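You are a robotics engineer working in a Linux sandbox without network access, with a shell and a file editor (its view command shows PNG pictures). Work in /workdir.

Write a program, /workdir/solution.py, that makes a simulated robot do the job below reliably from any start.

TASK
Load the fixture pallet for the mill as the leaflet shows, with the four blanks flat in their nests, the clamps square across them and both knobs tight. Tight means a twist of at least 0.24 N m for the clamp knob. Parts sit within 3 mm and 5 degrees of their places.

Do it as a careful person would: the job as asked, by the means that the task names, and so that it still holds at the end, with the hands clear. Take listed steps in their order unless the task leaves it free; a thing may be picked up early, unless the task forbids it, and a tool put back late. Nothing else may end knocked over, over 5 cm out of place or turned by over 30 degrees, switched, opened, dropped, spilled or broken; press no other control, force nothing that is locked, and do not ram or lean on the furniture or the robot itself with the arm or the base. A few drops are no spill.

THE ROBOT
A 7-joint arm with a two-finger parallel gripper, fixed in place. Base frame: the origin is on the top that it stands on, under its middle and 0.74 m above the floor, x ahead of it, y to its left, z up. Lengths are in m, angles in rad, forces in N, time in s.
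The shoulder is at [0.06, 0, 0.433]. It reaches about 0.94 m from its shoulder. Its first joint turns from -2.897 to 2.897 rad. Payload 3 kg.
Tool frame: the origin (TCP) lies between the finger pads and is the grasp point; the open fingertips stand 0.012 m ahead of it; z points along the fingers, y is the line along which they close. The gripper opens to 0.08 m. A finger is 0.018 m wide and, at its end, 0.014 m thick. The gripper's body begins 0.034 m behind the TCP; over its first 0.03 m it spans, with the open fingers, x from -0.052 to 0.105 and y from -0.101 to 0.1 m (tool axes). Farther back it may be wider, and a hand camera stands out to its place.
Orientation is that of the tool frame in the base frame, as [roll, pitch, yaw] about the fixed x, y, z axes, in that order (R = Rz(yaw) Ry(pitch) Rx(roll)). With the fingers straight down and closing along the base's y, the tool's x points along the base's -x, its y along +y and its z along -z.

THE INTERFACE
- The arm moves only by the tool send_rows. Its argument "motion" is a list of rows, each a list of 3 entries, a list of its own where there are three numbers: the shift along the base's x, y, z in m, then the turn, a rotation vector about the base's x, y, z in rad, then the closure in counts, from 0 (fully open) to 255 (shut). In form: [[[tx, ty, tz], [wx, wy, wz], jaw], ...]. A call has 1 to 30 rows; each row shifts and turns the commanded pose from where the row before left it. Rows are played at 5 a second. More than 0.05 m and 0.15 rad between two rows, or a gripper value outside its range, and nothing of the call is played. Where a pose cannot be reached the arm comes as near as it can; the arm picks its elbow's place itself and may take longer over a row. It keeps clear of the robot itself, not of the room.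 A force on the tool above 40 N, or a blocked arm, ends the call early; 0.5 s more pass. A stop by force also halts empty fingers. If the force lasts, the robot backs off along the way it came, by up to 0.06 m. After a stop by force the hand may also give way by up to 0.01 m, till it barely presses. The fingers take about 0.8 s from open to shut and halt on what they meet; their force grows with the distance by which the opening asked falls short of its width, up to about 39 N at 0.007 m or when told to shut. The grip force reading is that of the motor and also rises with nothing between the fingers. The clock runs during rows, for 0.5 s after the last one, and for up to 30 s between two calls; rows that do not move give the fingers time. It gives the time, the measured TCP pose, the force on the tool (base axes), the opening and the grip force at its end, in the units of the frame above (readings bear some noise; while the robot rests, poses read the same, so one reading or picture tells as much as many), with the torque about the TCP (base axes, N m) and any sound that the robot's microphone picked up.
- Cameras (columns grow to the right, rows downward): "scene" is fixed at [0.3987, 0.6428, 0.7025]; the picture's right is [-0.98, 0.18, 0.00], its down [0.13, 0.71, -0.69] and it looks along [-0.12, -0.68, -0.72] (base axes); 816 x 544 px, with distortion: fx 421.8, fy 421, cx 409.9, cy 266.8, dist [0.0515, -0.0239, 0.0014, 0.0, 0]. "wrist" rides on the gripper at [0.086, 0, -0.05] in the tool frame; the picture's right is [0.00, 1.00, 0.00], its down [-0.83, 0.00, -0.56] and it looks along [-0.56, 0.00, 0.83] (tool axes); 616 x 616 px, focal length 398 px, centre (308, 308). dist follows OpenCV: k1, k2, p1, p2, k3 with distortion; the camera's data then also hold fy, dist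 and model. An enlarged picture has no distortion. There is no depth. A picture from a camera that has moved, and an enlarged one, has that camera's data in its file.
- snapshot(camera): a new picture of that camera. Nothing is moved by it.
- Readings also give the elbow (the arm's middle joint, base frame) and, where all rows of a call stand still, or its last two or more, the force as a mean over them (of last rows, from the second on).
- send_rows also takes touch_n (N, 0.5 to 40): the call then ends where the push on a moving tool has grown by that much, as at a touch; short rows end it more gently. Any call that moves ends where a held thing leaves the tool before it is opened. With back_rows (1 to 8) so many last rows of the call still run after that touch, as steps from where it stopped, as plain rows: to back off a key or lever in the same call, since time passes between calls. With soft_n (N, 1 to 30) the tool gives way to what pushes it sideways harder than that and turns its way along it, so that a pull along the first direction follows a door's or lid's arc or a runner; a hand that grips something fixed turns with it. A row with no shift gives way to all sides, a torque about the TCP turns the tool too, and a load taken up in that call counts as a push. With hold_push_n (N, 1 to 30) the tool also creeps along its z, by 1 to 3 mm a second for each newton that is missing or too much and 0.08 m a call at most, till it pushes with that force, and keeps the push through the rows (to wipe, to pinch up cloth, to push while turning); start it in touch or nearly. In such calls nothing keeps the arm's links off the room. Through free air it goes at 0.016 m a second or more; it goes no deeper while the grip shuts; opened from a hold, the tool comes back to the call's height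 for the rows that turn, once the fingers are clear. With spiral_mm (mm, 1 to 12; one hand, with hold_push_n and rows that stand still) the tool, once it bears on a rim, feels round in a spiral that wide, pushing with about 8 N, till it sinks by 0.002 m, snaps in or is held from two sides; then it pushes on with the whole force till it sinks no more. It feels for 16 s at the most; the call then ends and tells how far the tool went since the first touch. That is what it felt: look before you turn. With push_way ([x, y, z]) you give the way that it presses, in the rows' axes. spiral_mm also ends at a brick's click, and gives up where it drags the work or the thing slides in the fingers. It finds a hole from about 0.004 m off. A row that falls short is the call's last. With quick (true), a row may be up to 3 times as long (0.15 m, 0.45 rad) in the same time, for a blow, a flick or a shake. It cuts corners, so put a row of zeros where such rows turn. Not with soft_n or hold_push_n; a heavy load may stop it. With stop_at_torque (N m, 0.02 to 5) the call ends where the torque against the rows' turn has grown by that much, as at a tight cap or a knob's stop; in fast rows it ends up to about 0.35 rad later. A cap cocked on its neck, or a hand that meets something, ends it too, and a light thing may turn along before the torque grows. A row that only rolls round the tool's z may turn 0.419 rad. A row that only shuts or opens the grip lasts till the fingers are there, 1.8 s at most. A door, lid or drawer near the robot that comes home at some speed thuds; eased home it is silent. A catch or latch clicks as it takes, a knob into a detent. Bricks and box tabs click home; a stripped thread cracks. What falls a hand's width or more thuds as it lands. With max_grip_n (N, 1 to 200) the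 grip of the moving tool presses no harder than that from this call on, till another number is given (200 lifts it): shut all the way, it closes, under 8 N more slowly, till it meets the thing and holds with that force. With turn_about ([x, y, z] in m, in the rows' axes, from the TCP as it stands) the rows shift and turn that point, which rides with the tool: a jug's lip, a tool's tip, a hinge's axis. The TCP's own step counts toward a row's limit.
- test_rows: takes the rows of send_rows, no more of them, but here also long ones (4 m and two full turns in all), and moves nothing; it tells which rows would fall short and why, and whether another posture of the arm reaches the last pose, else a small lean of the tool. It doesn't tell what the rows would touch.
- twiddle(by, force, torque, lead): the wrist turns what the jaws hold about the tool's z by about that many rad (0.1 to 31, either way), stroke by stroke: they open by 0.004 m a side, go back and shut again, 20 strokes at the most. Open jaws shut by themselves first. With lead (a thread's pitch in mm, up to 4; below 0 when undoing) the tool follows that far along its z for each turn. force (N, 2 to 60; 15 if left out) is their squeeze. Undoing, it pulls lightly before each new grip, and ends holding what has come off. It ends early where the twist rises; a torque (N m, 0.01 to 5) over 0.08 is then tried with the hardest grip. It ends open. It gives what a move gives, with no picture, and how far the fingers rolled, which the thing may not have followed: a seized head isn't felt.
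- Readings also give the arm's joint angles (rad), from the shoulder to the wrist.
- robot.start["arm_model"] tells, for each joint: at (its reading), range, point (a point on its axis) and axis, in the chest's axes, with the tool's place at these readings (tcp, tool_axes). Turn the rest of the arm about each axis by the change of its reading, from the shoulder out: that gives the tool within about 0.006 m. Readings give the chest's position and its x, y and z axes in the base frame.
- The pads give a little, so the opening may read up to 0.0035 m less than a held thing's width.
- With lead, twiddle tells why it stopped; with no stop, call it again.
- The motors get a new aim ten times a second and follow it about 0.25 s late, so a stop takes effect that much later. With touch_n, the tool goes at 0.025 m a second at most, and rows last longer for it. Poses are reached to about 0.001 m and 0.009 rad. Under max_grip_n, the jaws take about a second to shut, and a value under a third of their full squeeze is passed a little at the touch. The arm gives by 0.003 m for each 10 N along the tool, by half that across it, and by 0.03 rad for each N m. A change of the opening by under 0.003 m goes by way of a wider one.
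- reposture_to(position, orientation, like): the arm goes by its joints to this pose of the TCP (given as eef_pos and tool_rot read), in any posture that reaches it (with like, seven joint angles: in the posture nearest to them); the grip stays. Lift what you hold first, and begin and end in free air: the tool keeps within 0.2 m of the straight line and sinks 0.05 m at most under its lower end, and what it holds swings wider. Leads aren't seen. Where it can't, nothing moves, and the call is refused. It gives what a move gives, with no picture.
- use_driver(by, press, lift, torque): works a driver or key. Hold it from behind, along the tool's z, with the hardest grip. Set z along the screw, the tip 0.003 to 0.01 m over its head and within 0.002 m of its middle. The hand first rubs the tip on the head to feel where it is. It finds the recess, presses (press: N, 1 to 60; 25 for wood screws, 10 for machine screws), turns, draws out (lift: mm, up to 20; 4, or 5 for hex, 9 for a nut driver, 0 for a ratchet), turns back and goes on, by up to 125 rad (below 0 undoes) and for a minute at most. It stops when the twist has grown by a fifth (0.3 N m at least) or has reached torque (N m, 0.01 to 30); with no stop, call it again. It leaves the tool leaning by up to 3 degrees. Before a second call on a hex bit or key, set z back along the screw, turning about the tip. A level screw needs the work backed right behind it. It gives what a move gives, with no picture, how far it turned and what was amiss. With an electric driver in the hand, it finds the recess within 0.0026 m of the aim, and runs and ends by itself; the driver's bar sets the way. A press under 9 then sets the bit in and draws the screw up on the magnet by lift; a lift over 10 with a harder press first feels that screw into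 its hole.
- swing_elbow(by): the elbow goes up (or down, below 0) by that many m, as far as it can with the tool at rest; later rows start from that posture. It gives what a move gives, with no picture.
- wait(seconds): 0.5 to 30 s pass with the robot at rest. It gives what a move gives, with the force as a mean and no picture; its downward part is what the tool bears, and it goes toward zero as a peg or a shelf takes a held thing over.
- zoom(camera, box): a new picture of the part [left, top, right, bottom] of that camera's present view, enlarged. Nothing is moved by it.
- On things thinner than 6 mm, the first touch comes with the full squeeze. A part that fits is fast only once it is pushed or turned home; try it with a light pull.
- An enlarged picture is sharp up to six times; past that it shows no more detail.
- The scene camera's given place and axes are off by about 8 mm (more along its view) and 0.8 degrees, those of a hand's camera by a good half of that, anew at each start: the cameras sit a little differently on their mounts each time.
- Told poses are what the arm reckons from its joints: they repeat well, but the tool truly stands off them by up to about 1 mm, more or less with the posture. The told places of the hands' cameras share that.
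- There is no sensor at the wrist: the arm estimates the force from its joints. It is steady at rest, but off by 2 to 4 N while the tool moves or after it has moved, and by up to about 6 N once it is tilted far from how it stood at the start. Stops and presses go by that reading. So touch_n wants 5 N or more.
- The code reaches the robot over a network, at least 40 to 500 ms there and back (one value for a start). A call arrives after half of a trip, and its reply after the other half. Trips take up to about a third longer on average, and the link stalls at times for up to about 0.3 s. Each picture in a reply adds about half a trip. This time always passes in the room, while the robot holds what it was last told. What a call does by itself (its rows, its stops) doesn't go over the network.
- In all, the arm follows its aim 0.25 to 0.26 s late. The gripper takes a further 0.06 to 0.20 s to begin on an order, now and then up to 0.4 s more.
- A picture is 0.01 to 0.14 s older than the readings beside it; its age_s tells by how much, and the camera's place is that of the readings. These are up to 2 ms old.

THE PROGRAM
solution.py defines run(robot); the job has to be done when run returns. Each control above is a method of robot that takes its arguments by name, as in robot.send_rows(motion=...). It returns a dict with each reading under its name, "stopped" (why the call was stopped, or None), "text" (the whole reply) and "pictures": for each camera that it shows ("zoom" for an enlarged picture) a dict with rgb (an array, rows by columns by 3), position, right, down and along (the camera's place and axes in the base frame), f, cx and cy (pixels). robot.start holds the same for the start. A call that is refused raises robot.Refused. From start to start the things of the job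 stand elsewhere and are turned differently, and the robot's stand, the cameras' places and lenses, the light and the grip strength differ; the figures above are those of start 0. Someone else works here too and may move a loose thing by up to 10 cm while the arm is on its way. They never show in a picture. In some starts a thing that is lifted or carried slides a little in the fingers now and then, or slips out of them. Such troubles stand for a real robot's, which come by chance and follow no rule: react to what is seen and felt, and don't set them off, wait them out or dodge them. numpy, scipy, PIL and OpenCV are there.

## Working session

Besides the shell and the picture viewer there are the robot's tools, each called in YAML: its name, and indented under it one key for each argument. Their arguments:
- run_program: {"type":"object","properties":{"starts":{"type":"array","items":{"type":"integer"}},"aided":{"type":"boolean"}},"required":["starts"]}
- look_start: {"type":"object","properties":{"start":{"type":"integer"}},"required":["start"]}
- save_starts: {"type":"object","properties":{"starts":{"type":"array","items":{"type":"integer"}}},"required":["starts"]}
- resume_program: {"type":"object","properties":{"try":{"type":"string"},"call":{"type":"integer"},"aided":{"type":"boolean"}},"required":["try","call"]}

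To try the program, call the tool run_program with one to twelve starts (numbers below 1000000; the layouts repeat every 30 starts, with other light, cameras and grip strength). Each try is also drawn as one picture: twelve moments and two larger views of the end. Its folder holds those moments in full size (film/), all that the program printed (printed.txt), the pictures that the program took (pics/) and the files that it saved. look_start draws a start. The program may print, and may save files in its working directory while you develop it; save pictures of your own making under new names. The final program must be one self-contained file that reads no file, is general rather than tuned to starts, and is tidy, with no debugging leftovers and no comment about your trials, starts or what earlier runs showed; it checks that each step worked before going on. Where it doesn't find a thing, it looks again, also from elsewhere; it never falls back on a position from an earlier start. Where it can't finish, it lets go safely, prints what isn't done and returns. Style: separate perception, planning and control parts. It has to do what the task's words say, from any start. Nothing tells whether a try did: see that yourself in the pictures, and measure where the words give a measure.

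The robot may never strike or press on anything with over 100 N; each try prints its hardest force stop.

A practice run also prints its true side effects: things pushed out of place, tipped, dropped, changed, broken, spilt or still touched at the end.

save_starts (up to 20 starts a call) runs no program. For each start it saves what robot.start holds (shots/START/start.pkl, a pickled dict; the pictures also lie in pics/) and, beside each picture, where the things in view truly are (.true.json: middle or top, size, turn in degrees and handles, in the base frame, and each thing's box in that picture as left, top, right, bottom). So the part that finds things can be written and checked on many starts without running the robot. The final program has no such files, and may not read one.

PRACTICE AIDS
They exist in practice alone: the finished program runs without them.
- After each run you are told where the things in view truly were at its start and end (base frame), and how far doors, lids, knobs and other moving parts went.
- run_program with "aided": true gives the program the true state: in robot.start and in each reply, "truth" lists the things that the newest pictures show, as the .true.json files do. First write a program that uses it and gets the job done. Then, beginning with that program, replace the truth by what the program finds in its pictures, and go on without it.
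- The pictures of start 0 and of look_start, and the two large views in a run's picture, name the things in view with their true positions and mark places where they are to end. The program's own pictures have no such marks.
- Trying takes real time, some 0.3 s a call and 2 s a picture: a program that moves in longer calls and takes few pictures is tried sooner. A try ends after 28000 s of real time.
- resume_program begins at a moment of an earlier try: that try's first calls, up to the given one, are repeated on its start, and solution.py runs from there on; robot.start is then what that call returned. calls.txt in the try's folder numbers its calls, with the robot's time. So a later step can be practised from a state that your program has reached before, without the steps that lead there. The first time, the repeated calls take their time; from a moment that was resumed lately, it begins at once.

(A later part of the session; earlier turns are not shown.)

```bash
cd /workdir/dev; wc -l p*.py; cat build.sh; cat resume.sh; cat dbg.py
```

```text
  302 p1_geometry.py
  547 p2_perception.py
  476 p3_planning.py
  361 p4_control.py
  291 p5_job.py
 1977 total
#!/bin/bash
cd /workdir/dev; cat p1_geometry.py p2_perception.py p3_planning.py p4_control.py p5_job.py "$@" > ../solution.py; python3 -c "
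import sys; sys.dont_write_bytecode=True; sys.path.insert(0,'/workdir'); import solution"
#!/bin/bash
# resume.sh run step [extra.py]: builds a solution that continues that run at that step
cd /workdir/dev; python3 - "$1" "$2" <<'P'
import pickle,sys
st=pickle.load(open(f'/workdir/runs/{sys.argv[1]}/states.pkl','rb'))[int(sys.argv[2])]
open('/tmp/resume.py','w').write(f'\nRESUME=pickle.loads({pickle.dumps(st)!r})\n'); print('call',st['call'])
P
./build.sh dbg.py /tmp/resume.py $3


# ---------------- development logging (not part of the final program) ----------------
import pickle, time, traceback
np.set_printoptions(precision=2, suppress=True, linewidth=200)
LOG=[]; FITS=[]; NPIC=[0]
import builtins
_OUT=[]
def print(*a):
    t=' '.join(str(x) for x in a); _OUT.append(t)
    if t.startswith(('Giving','Not done','The pallet is','Traceback')): builtins.print(t)
def ps(p): return '(%.1f %.1f %.1f; %.1f lean %.1f)'%(*p[:3,3]*1000,yaw_of(p)/DEG,lean_of(p)/DEG)
def kkey(k): return k.name if k.upright is k else k.name+'#%d'%k.upright.toppled.index(k)
class Spy:
    def __init__(s,r): s._r=r; s.Refused=r.Refused; s.start=r.start; s.n=0; s.keep(r.start,'start',{})
    def keep(s,d,tag,kw):
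        e={k:v for k,v in d.items() if k!='pictures'}; e['tag']=tag; e['kw']=kw; e['n']=s.n
        e['pictures']={c:{k:v for k,v in p.items() if k!='rgb'} for c,p in d.get('pictures',{}).items()}
        LOG.append(e)
    def __getattr__(s,name):
        def f(**kw):
            d=getattr(s._r,name)(**kw); s.n+=1; s.keep(d,name,kw)
            if d.get('pictures'): NPIC[0]+=1
            if name=='test_rows':
                if d.get('would fall short'): print('      [%d] test:'%s.n,d['would fall short'][:90])
            elif 'eef_pos' in d:
                known=('t:','eef_pos','tool_rot','ft_force','moment','grip_width','finger_force','joint angles','elbow','chest','mean force','joints allow','stops so far')
                extra=[l.replace('the force on the tool changed by as much as was asked','touch').split('; the commanded pose now')[0] for l in d['text'].split('\n') if not l.startswith(known)]
                o={k:v for k,v in kw.items() if k!='motion'}
                if extra or set(o)-{'touch_n'}: print('      [%d] t%.0f'%(s.n,d['t']),name,o,np.array(d['eef_pos'])*1000,'F',d['ft_force'],'M',d['moment'],'w%.1f'%(d['grip_width']*1000),extra)
            return d
        return f
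_fit_pose=fit_pose
QUIET=[0]
def fit_pose(view,kind,guess,span,slack=None,hiders=()):
    f=_fit_pose(view,kind,guess,span,slack,hiders)
    if not QUIET[0]:
        d=inverse(guess)@f.pose
        print('    fit #%d'%view.n,kind.name,'d',d[:3,3]*1000,turn_between(np.eye(4),d)/DEG,'s%.2f n%d'%(f.support,f.samples))
        FITS.append(dict(n=view.n,kind=kkey(kind),guess=guess,pose=f.pose,span=span,slack=slack,hiders=list(hiders),mount=view.camera.mount,mat=view.camera.mat))
    return f
_look=Arm.look
def look(self):
    v=_look(self); v.n=NPIC[0]-1; return v
Arm.look=look
def quiet(fn):
    def g(*a,**k):
        QUIET[0]+=1
        try: return fn(*a,**k)
        finally: QUIET[0]-=1
    return g
find_parts=quiet(find_parts); _cal=quiet(calibrate)
def calibrate(camera,views,pallet):
    p,m=_cal(camera,views,pallet); d=inverse(NOMINAL_MOUNT)@camera.mount
    print('calibrated',ps(p),'misfit %.2f'%m,d[:3,3]*1000,turn_between(np.eye(4),d)*1000,len(views)); return p,m
def after(cls,name,fn):
    old=getattr(cls,name)
    def g(self,*a,**k):
        r=old(self,*a,**k); fn(self,r,*a,**k); return r
    setattr(cls,name,g)
def before(cls,name,fn):
    old=getattr(cls,name)
    def g(self,*a,**k):
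        fn(self,*a,**k); return old(self,*a,**k)
    setattr(cls,name,g)
def stock(s): return ' '.join('%s(%.0f,%.0f)'%(t.kind.name.split()[-1],*t.pose[:2,3]*1000) for t in s.bench.things if not t.fitted)
Job.take_stock=quiet(Job.take_stock)
after(Job,'take_stock',lambda s,r,v: print('stock #%d'%v[-1].n,stock(s)))
STATES={}
def dump(s,seat):
    b=s.bench; k=s.seats.index(seat)
    STATES[k]=dict(call=s.arm.robot.n,k=k,pallet=b.pallet,leaflet=b.leaflet,things=[(kkey(t.kind),t.pose,t.fitted) for t in b.things],mount=s.arm.camera.mount,mat=s.arm.camera.mat,jaw=s.arm.jaw)
    print('== %d'%k,seat.kind.name,seat.x,seat.y,'call',s.arm.robot.n,'cpu %.0f'%time.process_time())
before(Job,'complete',dump)
before(Handler,'grasp',lambda s,m: print('  pick',ps(m.start),'hold',m.grip.hold[:3,3]*1000,kkey(m.thing.kind),'turn %.0f tilt %.0f open %.0f cost %.1f'%(wrist_turn(m.pick)/DEG,np.arccos(min(1,-m.pick[2,2]))/DEG,m.grip.opening*1000,m.cost),'put turn %.0f'%(wrist_turn(m.goal@m.grip.hold)/DEG) if m.goal is not None else 'RELAY'))
after(Handler,'pick',lambda s,r,m: print('    held w%.1f'%(s.arm.opening*1000),'load',s.load[:3,3]*1000,'q',s.arm.joints))
after(Handler,'height_left',lambda s,r,seat,home,goal: print('    left %.1f'%(r*1000),(s.arm.tool[:3,3]-home[:3,3])*1000))
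after(Handler,'put_down',lambda s,r,g: print('    set down',ps(g)))
before(Handler,'stroke',lambda s,k: print('  STROKE',kkey(k.thing.kind),ps(k.thing.pose),'tool',k.tool[:3,3]*1000,k.tool[:3,2],'shift',k.shift*1000,'press',k.press,'cost %.1f'%k.cost))
SEARCHES=[]; _find=quiet(find_anyhow)
def find_anyhow(views,kind,boxes,level,around,radius,likely,hints=()):
    t=time.process_time(); r=_find(views,kind,boxes,level,around,radius,likely,hints)
    SEARCHES.append(dict(views=[v.n for v in views],kind=kkey(kind),boxes=boxes,level=level,around=around,radius=radius,likely=likely,hints=[(kkey(h.kind),h.pose) for h in hints],mount=views[0].camera.mount,mat=views[0].camera.mat,found=[(kkey(x.kind),x.pose,x.support) for x in r[:3]]))
    print('  FIND %d'%(len(SEARCHES)-1),'v%d'%len(views),'at (%.0f,%.0f) r%.0f'%(*around[:2]*1000,radius*1000),'%.0fs:'%(time.process_time()-t),' '.join('%s(%.0f,%.0f,%.0f l%.0f)%.2f'%(kkey(x.kind).split()[-1],*x.centre*1000,lean_of(x.pose)/DEG,x.support) for x in r[:3]))
    return r
_sq=Job.square_clamp
def square_clamp(s,x):
    global fit_level
    old=fit_level; fit_level=quiet(old)
    try: return _sq(s,x)
    finally: fit_level=old
Job.square_clamp=square_clamp
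RESUME=None
def resume(job):
    st=RESUME; KINDS={kkey(k):k for k in globals().values() if isinstance(k,Kind)}; b=job.bench
    b.pallet=st['pallet']; b.leaflet=st['leaflet']; b.things=[Thing(KINDS[n],p,f) for n,p,f in st['things']]
    job.arm.camera.mount=st['mount']; job.arm.camera.mat=st['mat']; job.arm.jaw=st['jaw']
    for seat in job.seats[:st['k']]: seat.thing=min((t for t in b.things if t.fitted and t.kind is seat.kind),key=lambda t: apart(t.pose,seat.pose(b.pallet)))
_survey=Job.survey; _complete=Job.complete
Job.survey=lambda s: resume(s) if RESUME else _survey(s)
Job.complete=lambda s,seat: None if seat.thing else _complete(s,seat)
_run=run
def run(robot):
    try: _run(Spy(robot))
    except Exception: print(traceback.format_exc())
    finally:
        for n,o in (('log',LOG),('fits',FITS),('states',STATES),('searches',SEARCHES)): pickle.dump(o,open(n+'.pkl','wb'))
        print('END cpu %.0f'%time.process_time()); open('dbg.txt','w').write('\n'.join(_OUT)+'\n')
```

```bash
cd /workdir/dev; cat p5_job.py
```

```text
# ======================================================================================
# The job: find everything, then go through the leaflet's steps
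# ======================================================================================

class Stuck(Exception):
    """The job cannot go on."""


class Job:
    TRIES = 30              # at one step, counting each thing done to make a part easier to take

    def __init__(self, robot):
        self.arm, self.bench = Arm(robot), Bench()
        self.handler = Handler(self.arm, self.bench)
        self.seats = leaflet_steps()
        self.last_seen = {}     # for each kind of which a part has gone missing, where that was
        self.stray = None       # a part that was found out of place; it is used first

    # ---- finding things

    def survey(self):
        """Finds the pallet, calibrates the camera on it, and finds the leaflet and the parts."""
        arm, bench, handler = self.arm, self.bench, self.handler
        arm.glide([at_height(arm.aim, 0.42)])
        views, sightings = [], []
        for bearings in ((25, -10, -45), (-80,), (60, 95)):
            views += [handler.look_down_on(bench_point(bearing * DEG, 0.45), 0.56) for bearing in bearings]
            arm.camera.learn_mat(views)
            sightings = [(fit, view) for view in views for fit in find_parts(view, PALLET, 0, view.eye[:2, 3], 0.4)]
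            if sightings:
                break
        else:
            raise Setback('the pallet was not found')
        pallet = max(sightings, key=lambda sighting: sighting[0].support)[0].pose
        bench.pallet = max(alike(pallet, np.pi), key=lambda pose: pose[:2, 0] @ (pose[:2, 3] - SHOULDER[:2]))
        views.append(handler.look_down_on(bench.pallet[:3, 3], 0.5))
        bench.leaflet = find_leaflet(views, bench.pallet)
        close = []
        for x, distance, heading, tilt in ((0, 0.3, 0, -34), (-0.07, 0.22, 0, 5), (0.06, 0.25, 80, 0),
                                           (0.08, 0.24, -80, 0), (-0.08, 0.24, -80, -15)):
            handler.travel(viewpoint(apply(bench.pallet, (x, 0, 0.02)), distance,
                                     yaw_of(bench.pallet) + heading * DEG, tilt * DEG))
            close.append(arm.look())
        bench.pallet, misfit = calibrate(arm.camera, close + [views[-1]] + [view for _, view in sightings], bench.pallet)
        if misfit > 1.0:
            raise Setback('the pictures of the pallet do not agree')
        bench.leaflet = find_leaflet(views, bench.pallet)
        self.take_stock(views + [handler.look_down_on(apply(bench.pallet, (x, 0, 0)), 0.42) for x in (-0.3, 0.3)])
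        blanks = [thing.pose for thing in bench.loose(BLANK) if thing.pose[2, 3] > bench.level + TRAY_FLOOR / 2]
        if len(blanks) == STOCK[BLANK]:
            middle = np.mean(blanks, axis=0)[:2, 3]
            bench.things.append(Thing(TRAY, level_pose(*middle, bench.level, yaw_of(blanks[0]))))

    def lose(self, thing):
        self.bench.things.remove(thing)
        self.last_seen[thing.kind.upright] = thing.pose[:3, 3]

    def take_stock(self, views):
        """Forgets the loose things that the pictures do not bear out, and adds those that they show."""
        bench = self.bench
        for thing in list(bench.things):
            seeing = [view for view in views if view.frames(thing.kind, thing.pose)]
            if seeing and not thing.fitted and thing is not self.stray and all(
                    fit_level(view, thing.kind, thing.pose, 2, bench.boxes(but=thing)).support < SEEN for view in seeing):
                self.lose(thing)
        for kind in STOCK:
            for pose in self.sightings(kind, views) if bench.lacks(kind) else ():
                if bench.lacks(kind) and not bench.taken(kind, pose):
                    bench.things.append(Thing(kind, pose))

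    def sightings(self, kind, views):
        """The poses at which the pictures show a kind, the surest first."""
        if kind is PIN:
            for rack in self.bench.loose(RACK):
                for view in [view for view in views if view.frames(RACK, rack.pose)][-1:]:
                    yield from find_pins(view, rack.pose)
        for floor, ground in ((TRAY_FLOOR, 'yellow'), (0, 'mat'))[kind is not BLANK:]:
            fits = [fit for view in views
                    for fit in find_parts(view, kind, self.bench.level + floor, view.eye[:2, 3], 0.45, ground)]
            yield from (fit.pose for fit in sorted(fits, key=lambda fit: -fit.support))

    def identify(self, views, seat, spot):
        """The part for the seat that the pictures show out of place round the spot, borne out from close by; or None."""
        bench, kind = self.bench, seat.kind

        def find(pictures, around, radius, hints=()):
            likely = [pose for pose in bench.holders(seat) if np.linalg.norm((pose[:3, 3] - around)[:2]) < radius]
            return find_anyhow(pictures, kind, bench.boxes(), bench.level, around, radius, likely, hints)

        for sighting in find(views, spot, 0.16)[:3]:
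            if sighting.support > 0.25 and not (kind.period and sighting.support > SURE):
                close = self.handler.look_round(sighting.centre, 0.15 + 0.7 * kind.length)
                sighting = next(iter(find(close, sighting.centre, CLOSE, [sighting])), None)
            if sighting and sighting.support > FOUND:
                return Thing(sighting.kind, sighting.pose)
        return None

    def search(self, seat):
        """Looks for a missing part where it was last seen, and then ever farther round."""
        bench, kind = self.bench, seat.kind
        centre = np.r_[self.last_seen.pop(kind, bench.pallet[:3, 3])[:2], bench.level + 0.022]
        for distance, spot in product((0.33, 0.27), search_spots(bench, centre)):
            if not bench.lacks(kind) or (distance < 0.33 and bench.loose(kind)):
                break
            try:
                views = self.handler.look_round(spot, distance)
                self.stray = self.identify(views, seat, spot)
            except Setback:
                continue
            bench.things += [self.stray] if self.stray else []
            self.take_stock(views[:1])
        self.last_seen.pop(kind, None)
        if not bench.loose(kind):
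            raise Stuck(f'no loose {kind.name} was found')

    def recheck_pallet(self):
        bench = self.bench
        view = self.handler.look_down_on(bench.pallet[:3, 3], 0.36)
        fits = ([fit_level(view, PALLET, bench.pallet, 10)]
                + find_parts(view, PALLET, bench.level, bench.pallet[:2, 3], 0.12))
        fit = max(fits, key=lambda fit: fit.support)
        pose = min(alike(fit.pose, np.pi), key=lambda pose: abs(wrap(yaw_of(pose) - yaw_of(bench.pallet))))
        if fit.support > SEEN and apart(pose, bench.pallet) > 1 * MM:
            bench.move_pallet(pose)

    # ---- making a part easier to take; each of these tells whether it could be done

    def relay(self, thing):
        """Brings the part to a free spot as it is."""
        move = self.handler.choose(picks(self.bench, thing, all_grips(thing.kind)))
        if move:
            ground = self.handler.free_ground()
            self.handler.pick(move)
            self.handler.set_down(ground)
        return bool(move)

    def stand_up(self, thing):
        move = self.handler.choose(picks(self.bench, thing, turning_grips(thing.kind)))
        if move:
            ground = self.handler.free_ground()
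            self.handler.pick(move)
            self.handler.turn_back()
            self.handler.set_down(ground)
        return bool(move)

    def nudge(self, choices):
        stroke = self.handler.choose(choices)
        if stroke:
            self.handler.stroke(stroke)
            self.lose(stroke.thing)
        return bool(stroke)

    def tip_over(self, thing):
        on_edge = thing.kind is not thing.kind.upright and thing.kind not in TURNING_HOLDS
        return on_edge and self.bench.is_on_mat(thing) and self.nudge(tip_overs(self.bench, thing))

    def drag(self, thing):
        return self.nudge(drags(self.bench, thing))

    def lay_beside(self, thing, seat):
        """Lays a nest bar beside a seat that is so near the leaflet that the bar has to go in by its rib."""
        move = (seat.kind is NEST_BAR and is_cramped(self.bench, thing, seat)
                and self.handler.choose(moves_to_seat(self.bench, thing, replace(seat, y=0.48 * seat.y))))
        if move:
            self.handler.pick(move)
            self.handler.put_down(move.goal)
        return bool(move)

    def ease(self, things, seat, attempt):
        for thing in things:
            slides = thing.kind is seat.kind and thing.kind.period and self.bench.is_on_mat(thing) and attempt % 3 < 2
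            remedies = [self.stand_up, self.tip_over] + ([self.drag, self.relay] if slides else [self.relay, self.drag])
            if self.lay_beside(thing, seat) or any(remedy(thing) for remedy in remedies):
                self.stray = thing
                return
        self.stray = None
        self.handler.blocked.clear()
        raise Setback(f'the {seat.kind.name} lies where the fingers cannot get at it')

    # ---- the steps

    def is_seated(self, view, seat, thing):
        kind = seat.kind
        fit = fit_pose(view, kind, seat.goal_near(self.bench.pallet, thing.pose),
                       (4, 4, 0, 0, 0, 4 if kind.period else 0), hiders=self.bench.boxes(but=thing))
        return fit.support > SEEN and seat.holds(self.bench.pallet, kind, fit.pose)

    def square_clamp(self, x):
        """Makes sure that the clamp on the stud at that x is square, before its knob locks it."""
        bench, handler = self.bench, self.handler
        seat = next(seat for seat in self.seats if seat.kind is CLAMP and seat.x == x)
        clamp, goal = seat.thing, seat.goal_near(bench.pallet, seat.thing.pose)
        for _ in range(4):
            view = handler.look_down_on(goal[:3, 3], 0.22)
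            fit = max((fit_level(view, CLAMP, goal @ level_pose(0, 0, 0, turn * DEG), 3, bench.boxes(but=clamp))
                       for turn in sorted(range(-88, 90, 8), key=abs)), key=lambda fit: round(fit.support, 1))
            if fit.support < SEEN or abs(wrap(yaw_of(fit.pose) - yaw_of(goal))) < 2.5 * DEG:
                clamp.pose = goal
                return
            clamp.pose = fit.pose
            move = handler.choose(ranked(
                replace(move, cost=move.cost + strain(bench, clamp, seat.goal_near(bench.pallet, move.start)
                                                      @ move.grip.hold, move.grip.opening))
                for move in picks(bench, clamp, all_grips(CLAMP))))
            if not move:
                break
            try:
                handler.grasp(move)
                handler.turn_to(seat.goal_near(bench.pallet, move.start))
            except Missing as setback:
                print(f'Setback: {setback}.')
        raise Setback('the bridge clamp is not square')

    def advance(self, seat, attempt):
        """One try at a step: fits the part, or else does what has to be done before it can be fitted."""
        bench, handler, kind = self.bench, self.handler, seat.kind
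        if handler.held:
            self.stray = handler.held
            handler.set_down(handler.free_ground())
            self.recheck_pallet()
        if bench.lacks(kind) and (kind in self.last_seen or not bench.loose(kind)):
            self.search(seat)
        things = [self.stray] if self.stray in bench.loose(kind) else bench.loose(kind)
        thing = things[0]
        if kind is KNOB:
            self.square_clamp(seat.x)
        if kind is KNOB and any(seat.holds(bench.pallet, thing.kind, shifted(thing.pose, -rise * MM * UP))
                                for rise in (0, 4, 8)):
            move = handler.choose(picks(bench, thing, usual_grips(KNOB)))
            if not move:
                raise Setback('the hand has no room at the clamp knob')
            handler.grasp(move)
            handler.tighten(seat.pose(bench.pallet))
        elif not seat.holds(bench.pallet, thing.kind, thing.pose):
            move = handler.choose(ranked(move for thing in things for move in moves_to_seat(bench, thing, seat)))
            if not move:
                return self.ease(things, seat, attempt)
            thing = move.thing
            handler.pick(move)
            if kind is KNOB:
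                handler.set_on(seat, move.goal)
                handler.tighten(move.goal)
            else:
                handler.insert(seat, move.goal)
                handler.release()
            thing.pose = move.goal
            if not self.is_seated(self.arm.look(), seat, thing):
                raise Missing(thing, 'is not seen in its place')
        thing.pose, thing.fitted, seat.thing = seat.goal_near(bench.pallet, thing.pose), True, thing

    def complete(self, seat):
        for attempt in range(self.TRIES):
            try:
                self.advance(seat, attempt)
            except Setback as setback:
                print(f'Setback: {setback}.')
                if isinstance(setback, Missing):
                    self.lose(setback.thing)
            if seat.thing:
                return
        raise Stuck(f'the {seat.kind.name} could not be fitted')

    def finish(self):
        """Lets go of anything held, takes the hand clear, and says what is not done."""
        arm, handler = self.arm, self.handler
        try:
            if handler.held:
                handler.set_down(handler.free_ground())
        except Setback:
            if handler.held:
                arm.creep(shifted(arm.aim, -(handler.held.pose[2, 3] + 5 * MM) * UP), 3 * MM, 7)
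                handler.release()
        arm.glide([at_height(arm.aim, 0.22)])
        undone = Counter(seat.kind.name for seat in self.seats if not seat.thing)
        if undone:
            print('Not done: ' + ', '.join(f'{count} x {name}' for name, count in undone.items()) + '.')
        else:
            print('The pallet is loaded and both knobs are tight.')


def run(robot):
    job = Job(robot)
    try:
        job.survey()
        for seat in job.seats:
            job.complete(seat)
    except (Setback, Stuck, robot.Refused) as trouble:
        print(f'Giving up: {trouble}.')
    job.finish()
```

```bash
cd /workdir/dev; cat p1_geometry.py
```

```text
"""Loads the fixture pallet as its leaflet shows.

Dowel pins, nest bars, setting post, blanks, clamps, collars and knobs go on in that order.
The file has five parts: geometry, perception, planning, control and the job itself.
Poses are 4 x 4 matrices in the base frame; a part's origin is the middle of its underside.
"""
from collections import Counter
from dataclasses import dataclass, field, replace
from functools import cache, cached_property
from itertools import islice, product

import cv2
import numpy as np
from scipy.optimize import least_squares
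from scipy.spatial.transform import Rotation

# ======================================================================================
# Geometry: poses, and the shapes of the hand and the parts
# ======================================================================================

MM = 0.001
DEG = np.pi / 180
UP = np.array([0.0, 0.0, 1.0])


def pose_of(position=(0, 0, 0), turn=(0, 0, 0)):
    """The pose with that position and rotation vector."""
    pose = np.eye(4)
    pose[:3, :3] = Rotation.from_rotvec(turn).as_matrix()
    pose[:3, 3] = position
    return pose


def level_pose(x, y, z, yaw=0.0):
    return pose_of((x, y, z), (0, 0, yaw))


def shifted(pose, shift):
    """The pose moved along the base axes."""
    return pose_of(shift) @ pose


def apply(pose, points):
    return np.asarray(points) @ pose[:3, :3].T + pose[:3, 3]


def inverse(pose):
    return np.linalg.inv(pose)


def turn_between(start, end):
    """The rotation vector, in the base axes, that takes one orientation to the other."""
    return Rotation.from_matrix(end[:3, :3] @ start[:3, :3].T).as_rotvec()


def yaw_of(pose):
    return np.arctan2(pose[1, 0], pose[0, 0])


def lean_of(pose):
    """The angle between a part's own z and the vertical."""
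    return np.arccos(np.clip(pose[2, 2], -1, 1))


def wrap(angle, period=2 * np.pi):
    return (angle + period / 2) % period - period / 2


def apart(first, second):
    """The level distance between two poses."""
    return np.linalg.norm(first[:2, 3] - second[:2, 3])


def alike(pose, period):
    """The poses in which a part that is the same after each such turn (0 if round) looks as in this one."""
    return [pose @ level_pose(0, 0, 0, turn) for turn in np.arange(0, 2 * np.pi - 1e-6, period or 15 * DEG)]


def block(x, y, z):
    """A box, as pose and half sizes, from three ranges in mm."""
    low, high = np.sort(np.array([x, y, z], float), axis=1).T * MM
    return pose_of((low + high) / 2), (high - low) / 2


def placed(pose, boxes):
    return [(pose @ centre, half) for centre, half in boxes]


def box_distance(box, points):
    """How far the points are outside the box (below zero inside)."""
    centre, half = box
    excess = np.abs((points - centre[:3, 3]) @ centre[:3, :3]) - half
    return np.linalg.norm(np.maximum(excess, 0), axis=1) + np.minimum(excess.max(axis=1), 0)


def box_hides(box, eye, points):
    """Which of the points lie behind the box, seen from the eye."""
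    centre, half = box
    start = (eye - centre[:3, 3]) @ centre[:3, :3]
    rays = (points - eye) @ centre[:3, :3] + 1e-12
    first, second = (-half - start) / rays, (half - start) / rays
    enters, leaves = np.minimum(first, second).max(axis=1), np.maximum(first, second).min(axis=1)
    return (enters < leaves) & (leaves > 0) & ((1 - enters) * np.linalg.norm(rays, axis=1) > 1.5 * MM)


def skin(boxes, spacing):
    """Points spread over the faces of the boxes."""
    points = []
    for centre, half in boxes:
        grid = np.array(list(product(*[np.linspace(-h, h, int(2 * h / spacing) + 2) for h in half])))
        points.append(apply(centre, grid[(np.abs(np.abs(grid) - half) < 1e-9).any(axis=1)]))
    return np.vstack(points)


def filling(boxes):
    """Points spread through the insides of the boxes."""
    grid = np.array(list(product((-0.75, -0.25, 0.25, 0.75), repeat=3)))
    return np.vstack([apply(centre, grid * half) for centre, half in boxes])


def ground_heights(boxes, level, points):
    """The height of the topmost level box under each point, or else that of the bench."""
    heights = np.full(len(points), level)
    for centre, half in boxes:
        if centre[2, 2] > 0.999:
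            over = (np.abs((points - centre[:3, 3]) @ centre[:3, :2]) < half[:2]).all(axis=1)
            heights[over] = np.maximum(heights[over], centre[2, 3] + half[2])
    return heights


# An edge is an array of samples: point, tangent, and the normals of the two faces that meet there.

def line(start, end, side=UP, other=UP, step=3.0):
    start, end = np.array(start, float), np.array(end, float)
    length = np.linalg.norm(end - start)
    count = max(3, int(length / step))
    points = start + np.outer((np.arange(count) + 0.5) / count, end - start)
    rest = np.tile(np.r_[(end - start) / length, side, other], (count, 1))
    return np.c_[points * MM, rest]


def circle(radius, z, x=0.0, y=0.0, faces=(0, 1), count=32):
    """`faces` is the normal, as (outward, upward), of the face that must be seen for it to show."""
    angle = (np.arange(count) + 0.5) * 2 * np.pi / count
    outward = np.c_[np.cos(angle), np.sin(angle), np.zeros(count)]
    normals = faces[0] * outward + faces[1] * UP
    return np.c_[(np.array([x, y, z]) + radius * outward) * MM, np.cross(UP, outward), normals, normals]


def outline(length, width, z, corner=0.0, step=3.0):
    """The edges of a block's top, or of its underside if z is 0."""
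    x, y, face = length / 2, width / 2, UP if z else -UP
    return [edge for sign in (-1, 1) for edge in (
        line((corner - x, sign * y, z), (x - corner, sign * y, z), (0, sign, 0), face, step),
        line((sign * x, corner - y, z), (sign * x, y - corner, z), (sign, 0, 0), face, min(step, 1.5)))]


def uprights(length, width, height):
    """The edges at a block's four corners."""
    return [line((x * length / 2, y * width / 2, 1), (x * length / 2, y * width / 2, height - 1), (0, y, 0), (0, y, 0), 2)
            for x, y in product((-1, 1), repeat=2)]


def bore(radius, z, x=0.0, y=0.0, chamfer=1.0):
    """The two rims of a chamfered hole in a block's top, or in its underside if z is 0."""
    face = 1 if z else -1
    return [circle(radius + chamfer, z, x, y, (0, face)), circle(radius, z - face * chamfer, x, y, (-1, face))]


def round_body(radius, height, chamfer):
    foot = circle(radius, chamfer, faces=(1, 0))
    foot[:, 9:] = -UP
    return [circle(radius - chamfer, height), circle(radius, height - chamfer, faces=(1, 1)),
            circle(radius - chamfer, 0, faces=(0, -1)), foot]


@dataclass(eq=False)
class Kind:
    """A kind of thing: its size in mm, and what the camera and the hand can meet of it."""
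    name: str
    size: tuple
    colour: str
    edges: list
    posts: list = field(default_factory=list)    # upright cylinders: x, y, radius, from z, to z
    boxes: list = None
    period: float = np.pi                        # the turn after which it is alike; 0 if round
    toppled: list = field(default_factory=list)  # the kinds that it becomes when it has fallen over

    def __post_init__(self):
        length, width, height = self.size
        self.edges = np.vstack(self.edges)
        self.length, self.width, self.height = np.array(self.size) * MM
        self.upright, self.frame, self.rolls = self, np.eye(4), False
        if self.boxes is None and self.period:
            self.boxes = [block((-length / 2, length / 2), (-width / 2, width / 2), (0, height))]
        elif self.boxes is None:
            centre, half = block((-width / 2, width / 2), (-width * 0.21, width * 0.21), (0, height))
            self.boxes = [(centre @ level_pose(0, 0, 0, k * np.pi / 4), half) for k in range(4)]

    def topple(self, axis, period):
        """The kind as it lies after a quarter turn about that axis.

        Its `frame` is the upright part's pose in it; a push along its `way_back` makes it the `righted` kind again.
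        """
        turn = pose_of(turn=np.array(axis) * np.pi / 2)
        size = np.abs(turn[:3, :3] @ self.size)
        fall = pose_of(size[2] / 2 * MM * UP) @ turn @ pose_of(-self.height / 2 * UP)
        kind = Kind(self.name, size, self.colour, [self.edges], self.posts, placed(fall, self.boxes), period)
        kind.upright, kind.frame, kind.righted, kind.way_back = self.upright, fall @ self.frame, self, np.cross(UP, axis)
        kind.rolls = not self.period
        self.upright.toppled.append(kind)
        return kind

    def centre_at(self, pose):
        return apply(pose, self.height / 2 * UP)

    @property
    def waist(self):
        """The height of the outline that is seen from above."""
        return self.height / 2 if self.rolls else self.height


HOLE_X, HOLE_Y = 130.0, 72.5        # the pallet's corner holes, mm
STUD_X, STUD_TOP = 69.0, 76.0
NEST_X = (-98.0, -40.0, 40.0, 98.0)
RIB_WIDTH = 41.2 * MM               # of a nest bar, between its two inner nests
CORNERS = [(x * HOLE_X, y * HOLE_Y) for y in (1, -1) for x in (1, -1)]
RACK_X = (-60.0, -20.0, 20.0, 60.0)
LEAFLET_WIDTH, LEAFLET_LEAN = 0.42, 30 * DEG
RACK_FLOOR, TRAY_FLOOR = 5 * MM, 12 * MM


def nest_bar_edges():
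    """The nests open toward -y."""
    front, back = (0, -1, 0), (0, 1, 0)
    edges = [line((-119, 12.5, 18), (119, 12.5, 18), back)] + outline(282, 25, 0, 3, step=5) + uprights(282, 25, 12)
    for sign in (-1, 1):
        edges += bore(5.2, 12, sign * HOLE_X, chamfer=0.8) + bore(5.2, 0, sign * HOLE_X, chamfer=0.8)
        edges.append(line((sign * 141, -10, 12), (sign * 141, 10, 12), (sign, 0, 0), step=1.5))
        edges += [line((sign * 123, y, 12), (sign * 138, y, 12), (0, np.sign(y), 0)) for y in (-12.5, 12.5)]
    for x in NEST_X:
        edges.append(line((x - 20, 4.9, 18), (x + 20, 4.9, 18), front))
        edges.append(line((x - 18, -12.5, 12), (x + 18, -12.5, 12), front))
        for side in (-1, 1):
            inward = (-side, 0, 0)
            edges.append(line((x + side * 21.1, -10, 18), (x + side * 21.1, 4, 18), step=1.5))
            edges.append(line((x + side * 19.4, -11, 12), (x + side * 19.4, 2, 12), inward, inward, 1.5))
    return edges


PALLET = Kind('pallet', (300, 190, 20), 'grey',
              outline(300, 190, 20, 10, step=4) + outline(300, 190, 0, 10, step=12)
              + bore(12.3, 20) + [rim for x, y in CORNERS for rim in bore(5.2, 20, x, y)],
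              posts=[(x, 0, 3.9, 22, STUD_TOP - 2) for x in (-STUD_X, STUD_X)],
              boxes=[block((-150, 150), (-95, 95), (0, 20))]
              + [block((x - 4, x + 4), (-4, 4), (20, STUD_TOP)) for x in (-STUD_X, STUD_X)])
RACK = Kind('pin rack', (152, 32, 14), 'dark',
            outline(152, 32, 14, 5) + outline(152, 32, 0, 5))
PIN = Kind('dowel pin', (10, 10, 28), 'grey', round_body(5, 28, 1), [(0, 0, 5, 2, 26)], period=0)
NEST_BAR = Kind('nest bar', (282, 25, 18), 'blue', nest_bar_edges(), period=2 * np.pi,
                boxes=[block((-141, 141), (-12.5, 12.5), (0, 12)), block((-120, 120), (3, 12.5), (12, 18))]
                + [block(x, (-12.5, 3), (12, 18)) for x in ((-20.5, 20.5), (59.5, 78.5), (-59.5, -78.5))])
POST = Kind('setting post', (24, 24, 38), 'yellow', round_body(12, 38, 1), [(0, 0, 12, 2, 36)], period=0)
BLANK = Kind('blank', (150, 38, 12), 'grey', outline(150, 38, 12, 1) + outline(150, 38, 0, 1))
CLAMP = Kind('bridge clamp', (80, 24, 14), 'red',
             outline(80, 24, 14, 4, step=2) + outline(80, 24, 0, 4) + bore(4.3, 14) + bore(4.3, 0))
COLLAR = Kind('thrust collar', (22, 22, 10), 'grey', round_body(11, 10, 0.7) + bore(4.3, 10) + bore(4.3, 0),
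              [(0, 0, 11, 1, 9)], period=0)
KNOB = Kind('clamp knob', (35, 35, 22), 'dark',
            [circle(17.4, 22, count=64), circle(17.7, 8, faces=(1, 0))] + bore(4.3, 22, chamfer=0.7),
            [(0, 0, 17.7, 9, 21)], period=0)

TRAY = Kind('tray', (187, 257, 12), 'yellow', outline(187, 257, 12, 2),
            boxes=[block((-93.5, 93.5), (-130, 130), (0, 12))]
            + [block((x - 2, x + 2), (y + side - 2, y + side + 2), (12, 22))
               for x, y, side in product((-58.5, 58.5), (-96, -32, 32, 96), (-22.5, 22.5))])

LYING_PIN, LYING_POST, COLLAR_ON_EDGE = (kind.topple((0, 1, 0), np.pi) for kind in (PIN, POST, COLLAR))
BLANK_ON_EDGE, CLAMP_ON_EDGE = (kind.topple((1, 0, 0), np.pi) for kind in (BLANK, CLAMP))
KNOB_ON_EDGE = KNOB.topple((0, 1, 0), 2 * np.pi)
KNOB_ON_HEAD = KNOB_ON_EDGE.topple((0, 1, 0), 0)
BAR_ON_FRONT, BAR_ON_BACK = (NEST_BAR.topple((sign, 0, 0), 2 * np.pi) for sign in (1, -1))
BAR_ON_TOP = BAR_ON_FRONT.topple((1, 0, 0), 2 * np.pi)

# The hand, in the tool frame. The camera's mount is refined from pictures of the pallet.
FINGERTIP = 12 * MM
NOMINAL_MOUNT = pose_of((0.086, 0, -0.05), (0, -np.arctan2(0.562, 0.827), 0)) @ level_pose(0, 0, 0, np.pi / 2)
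HAND_BODY = [block((-21, 21), (-101, 101), (-105, -34)), block((-52, -21), (-17, 17), (-90, -45)),
             block((70, 105), (-17, 17), (-90, -58)), block((-48, 48), (-48, 48), (-220, -105))]
PLATFORM = block((-250, 150), (-132, 218), (68, 100))
COLUMN = block((-60, 190), (-130, 130), (100, 560))         # the arm's own first links
SHOULDER = np.array([0.06, 0.0, 0.433])


def finger_boxes(opening):
    gap = opening / MM / 2
    return [box for side in (-1, 1) for box in (
        block((-9, 9), (side * gap, side * (gap + 14)), (-8, 12)),
        block((-10, 10), (side * (gap + 5), side * (gap + 20)), (-16, -8)),
        block((-11, 11), (side * (gap + 5), side * (gap + 26)), (-36, -16)))]
```

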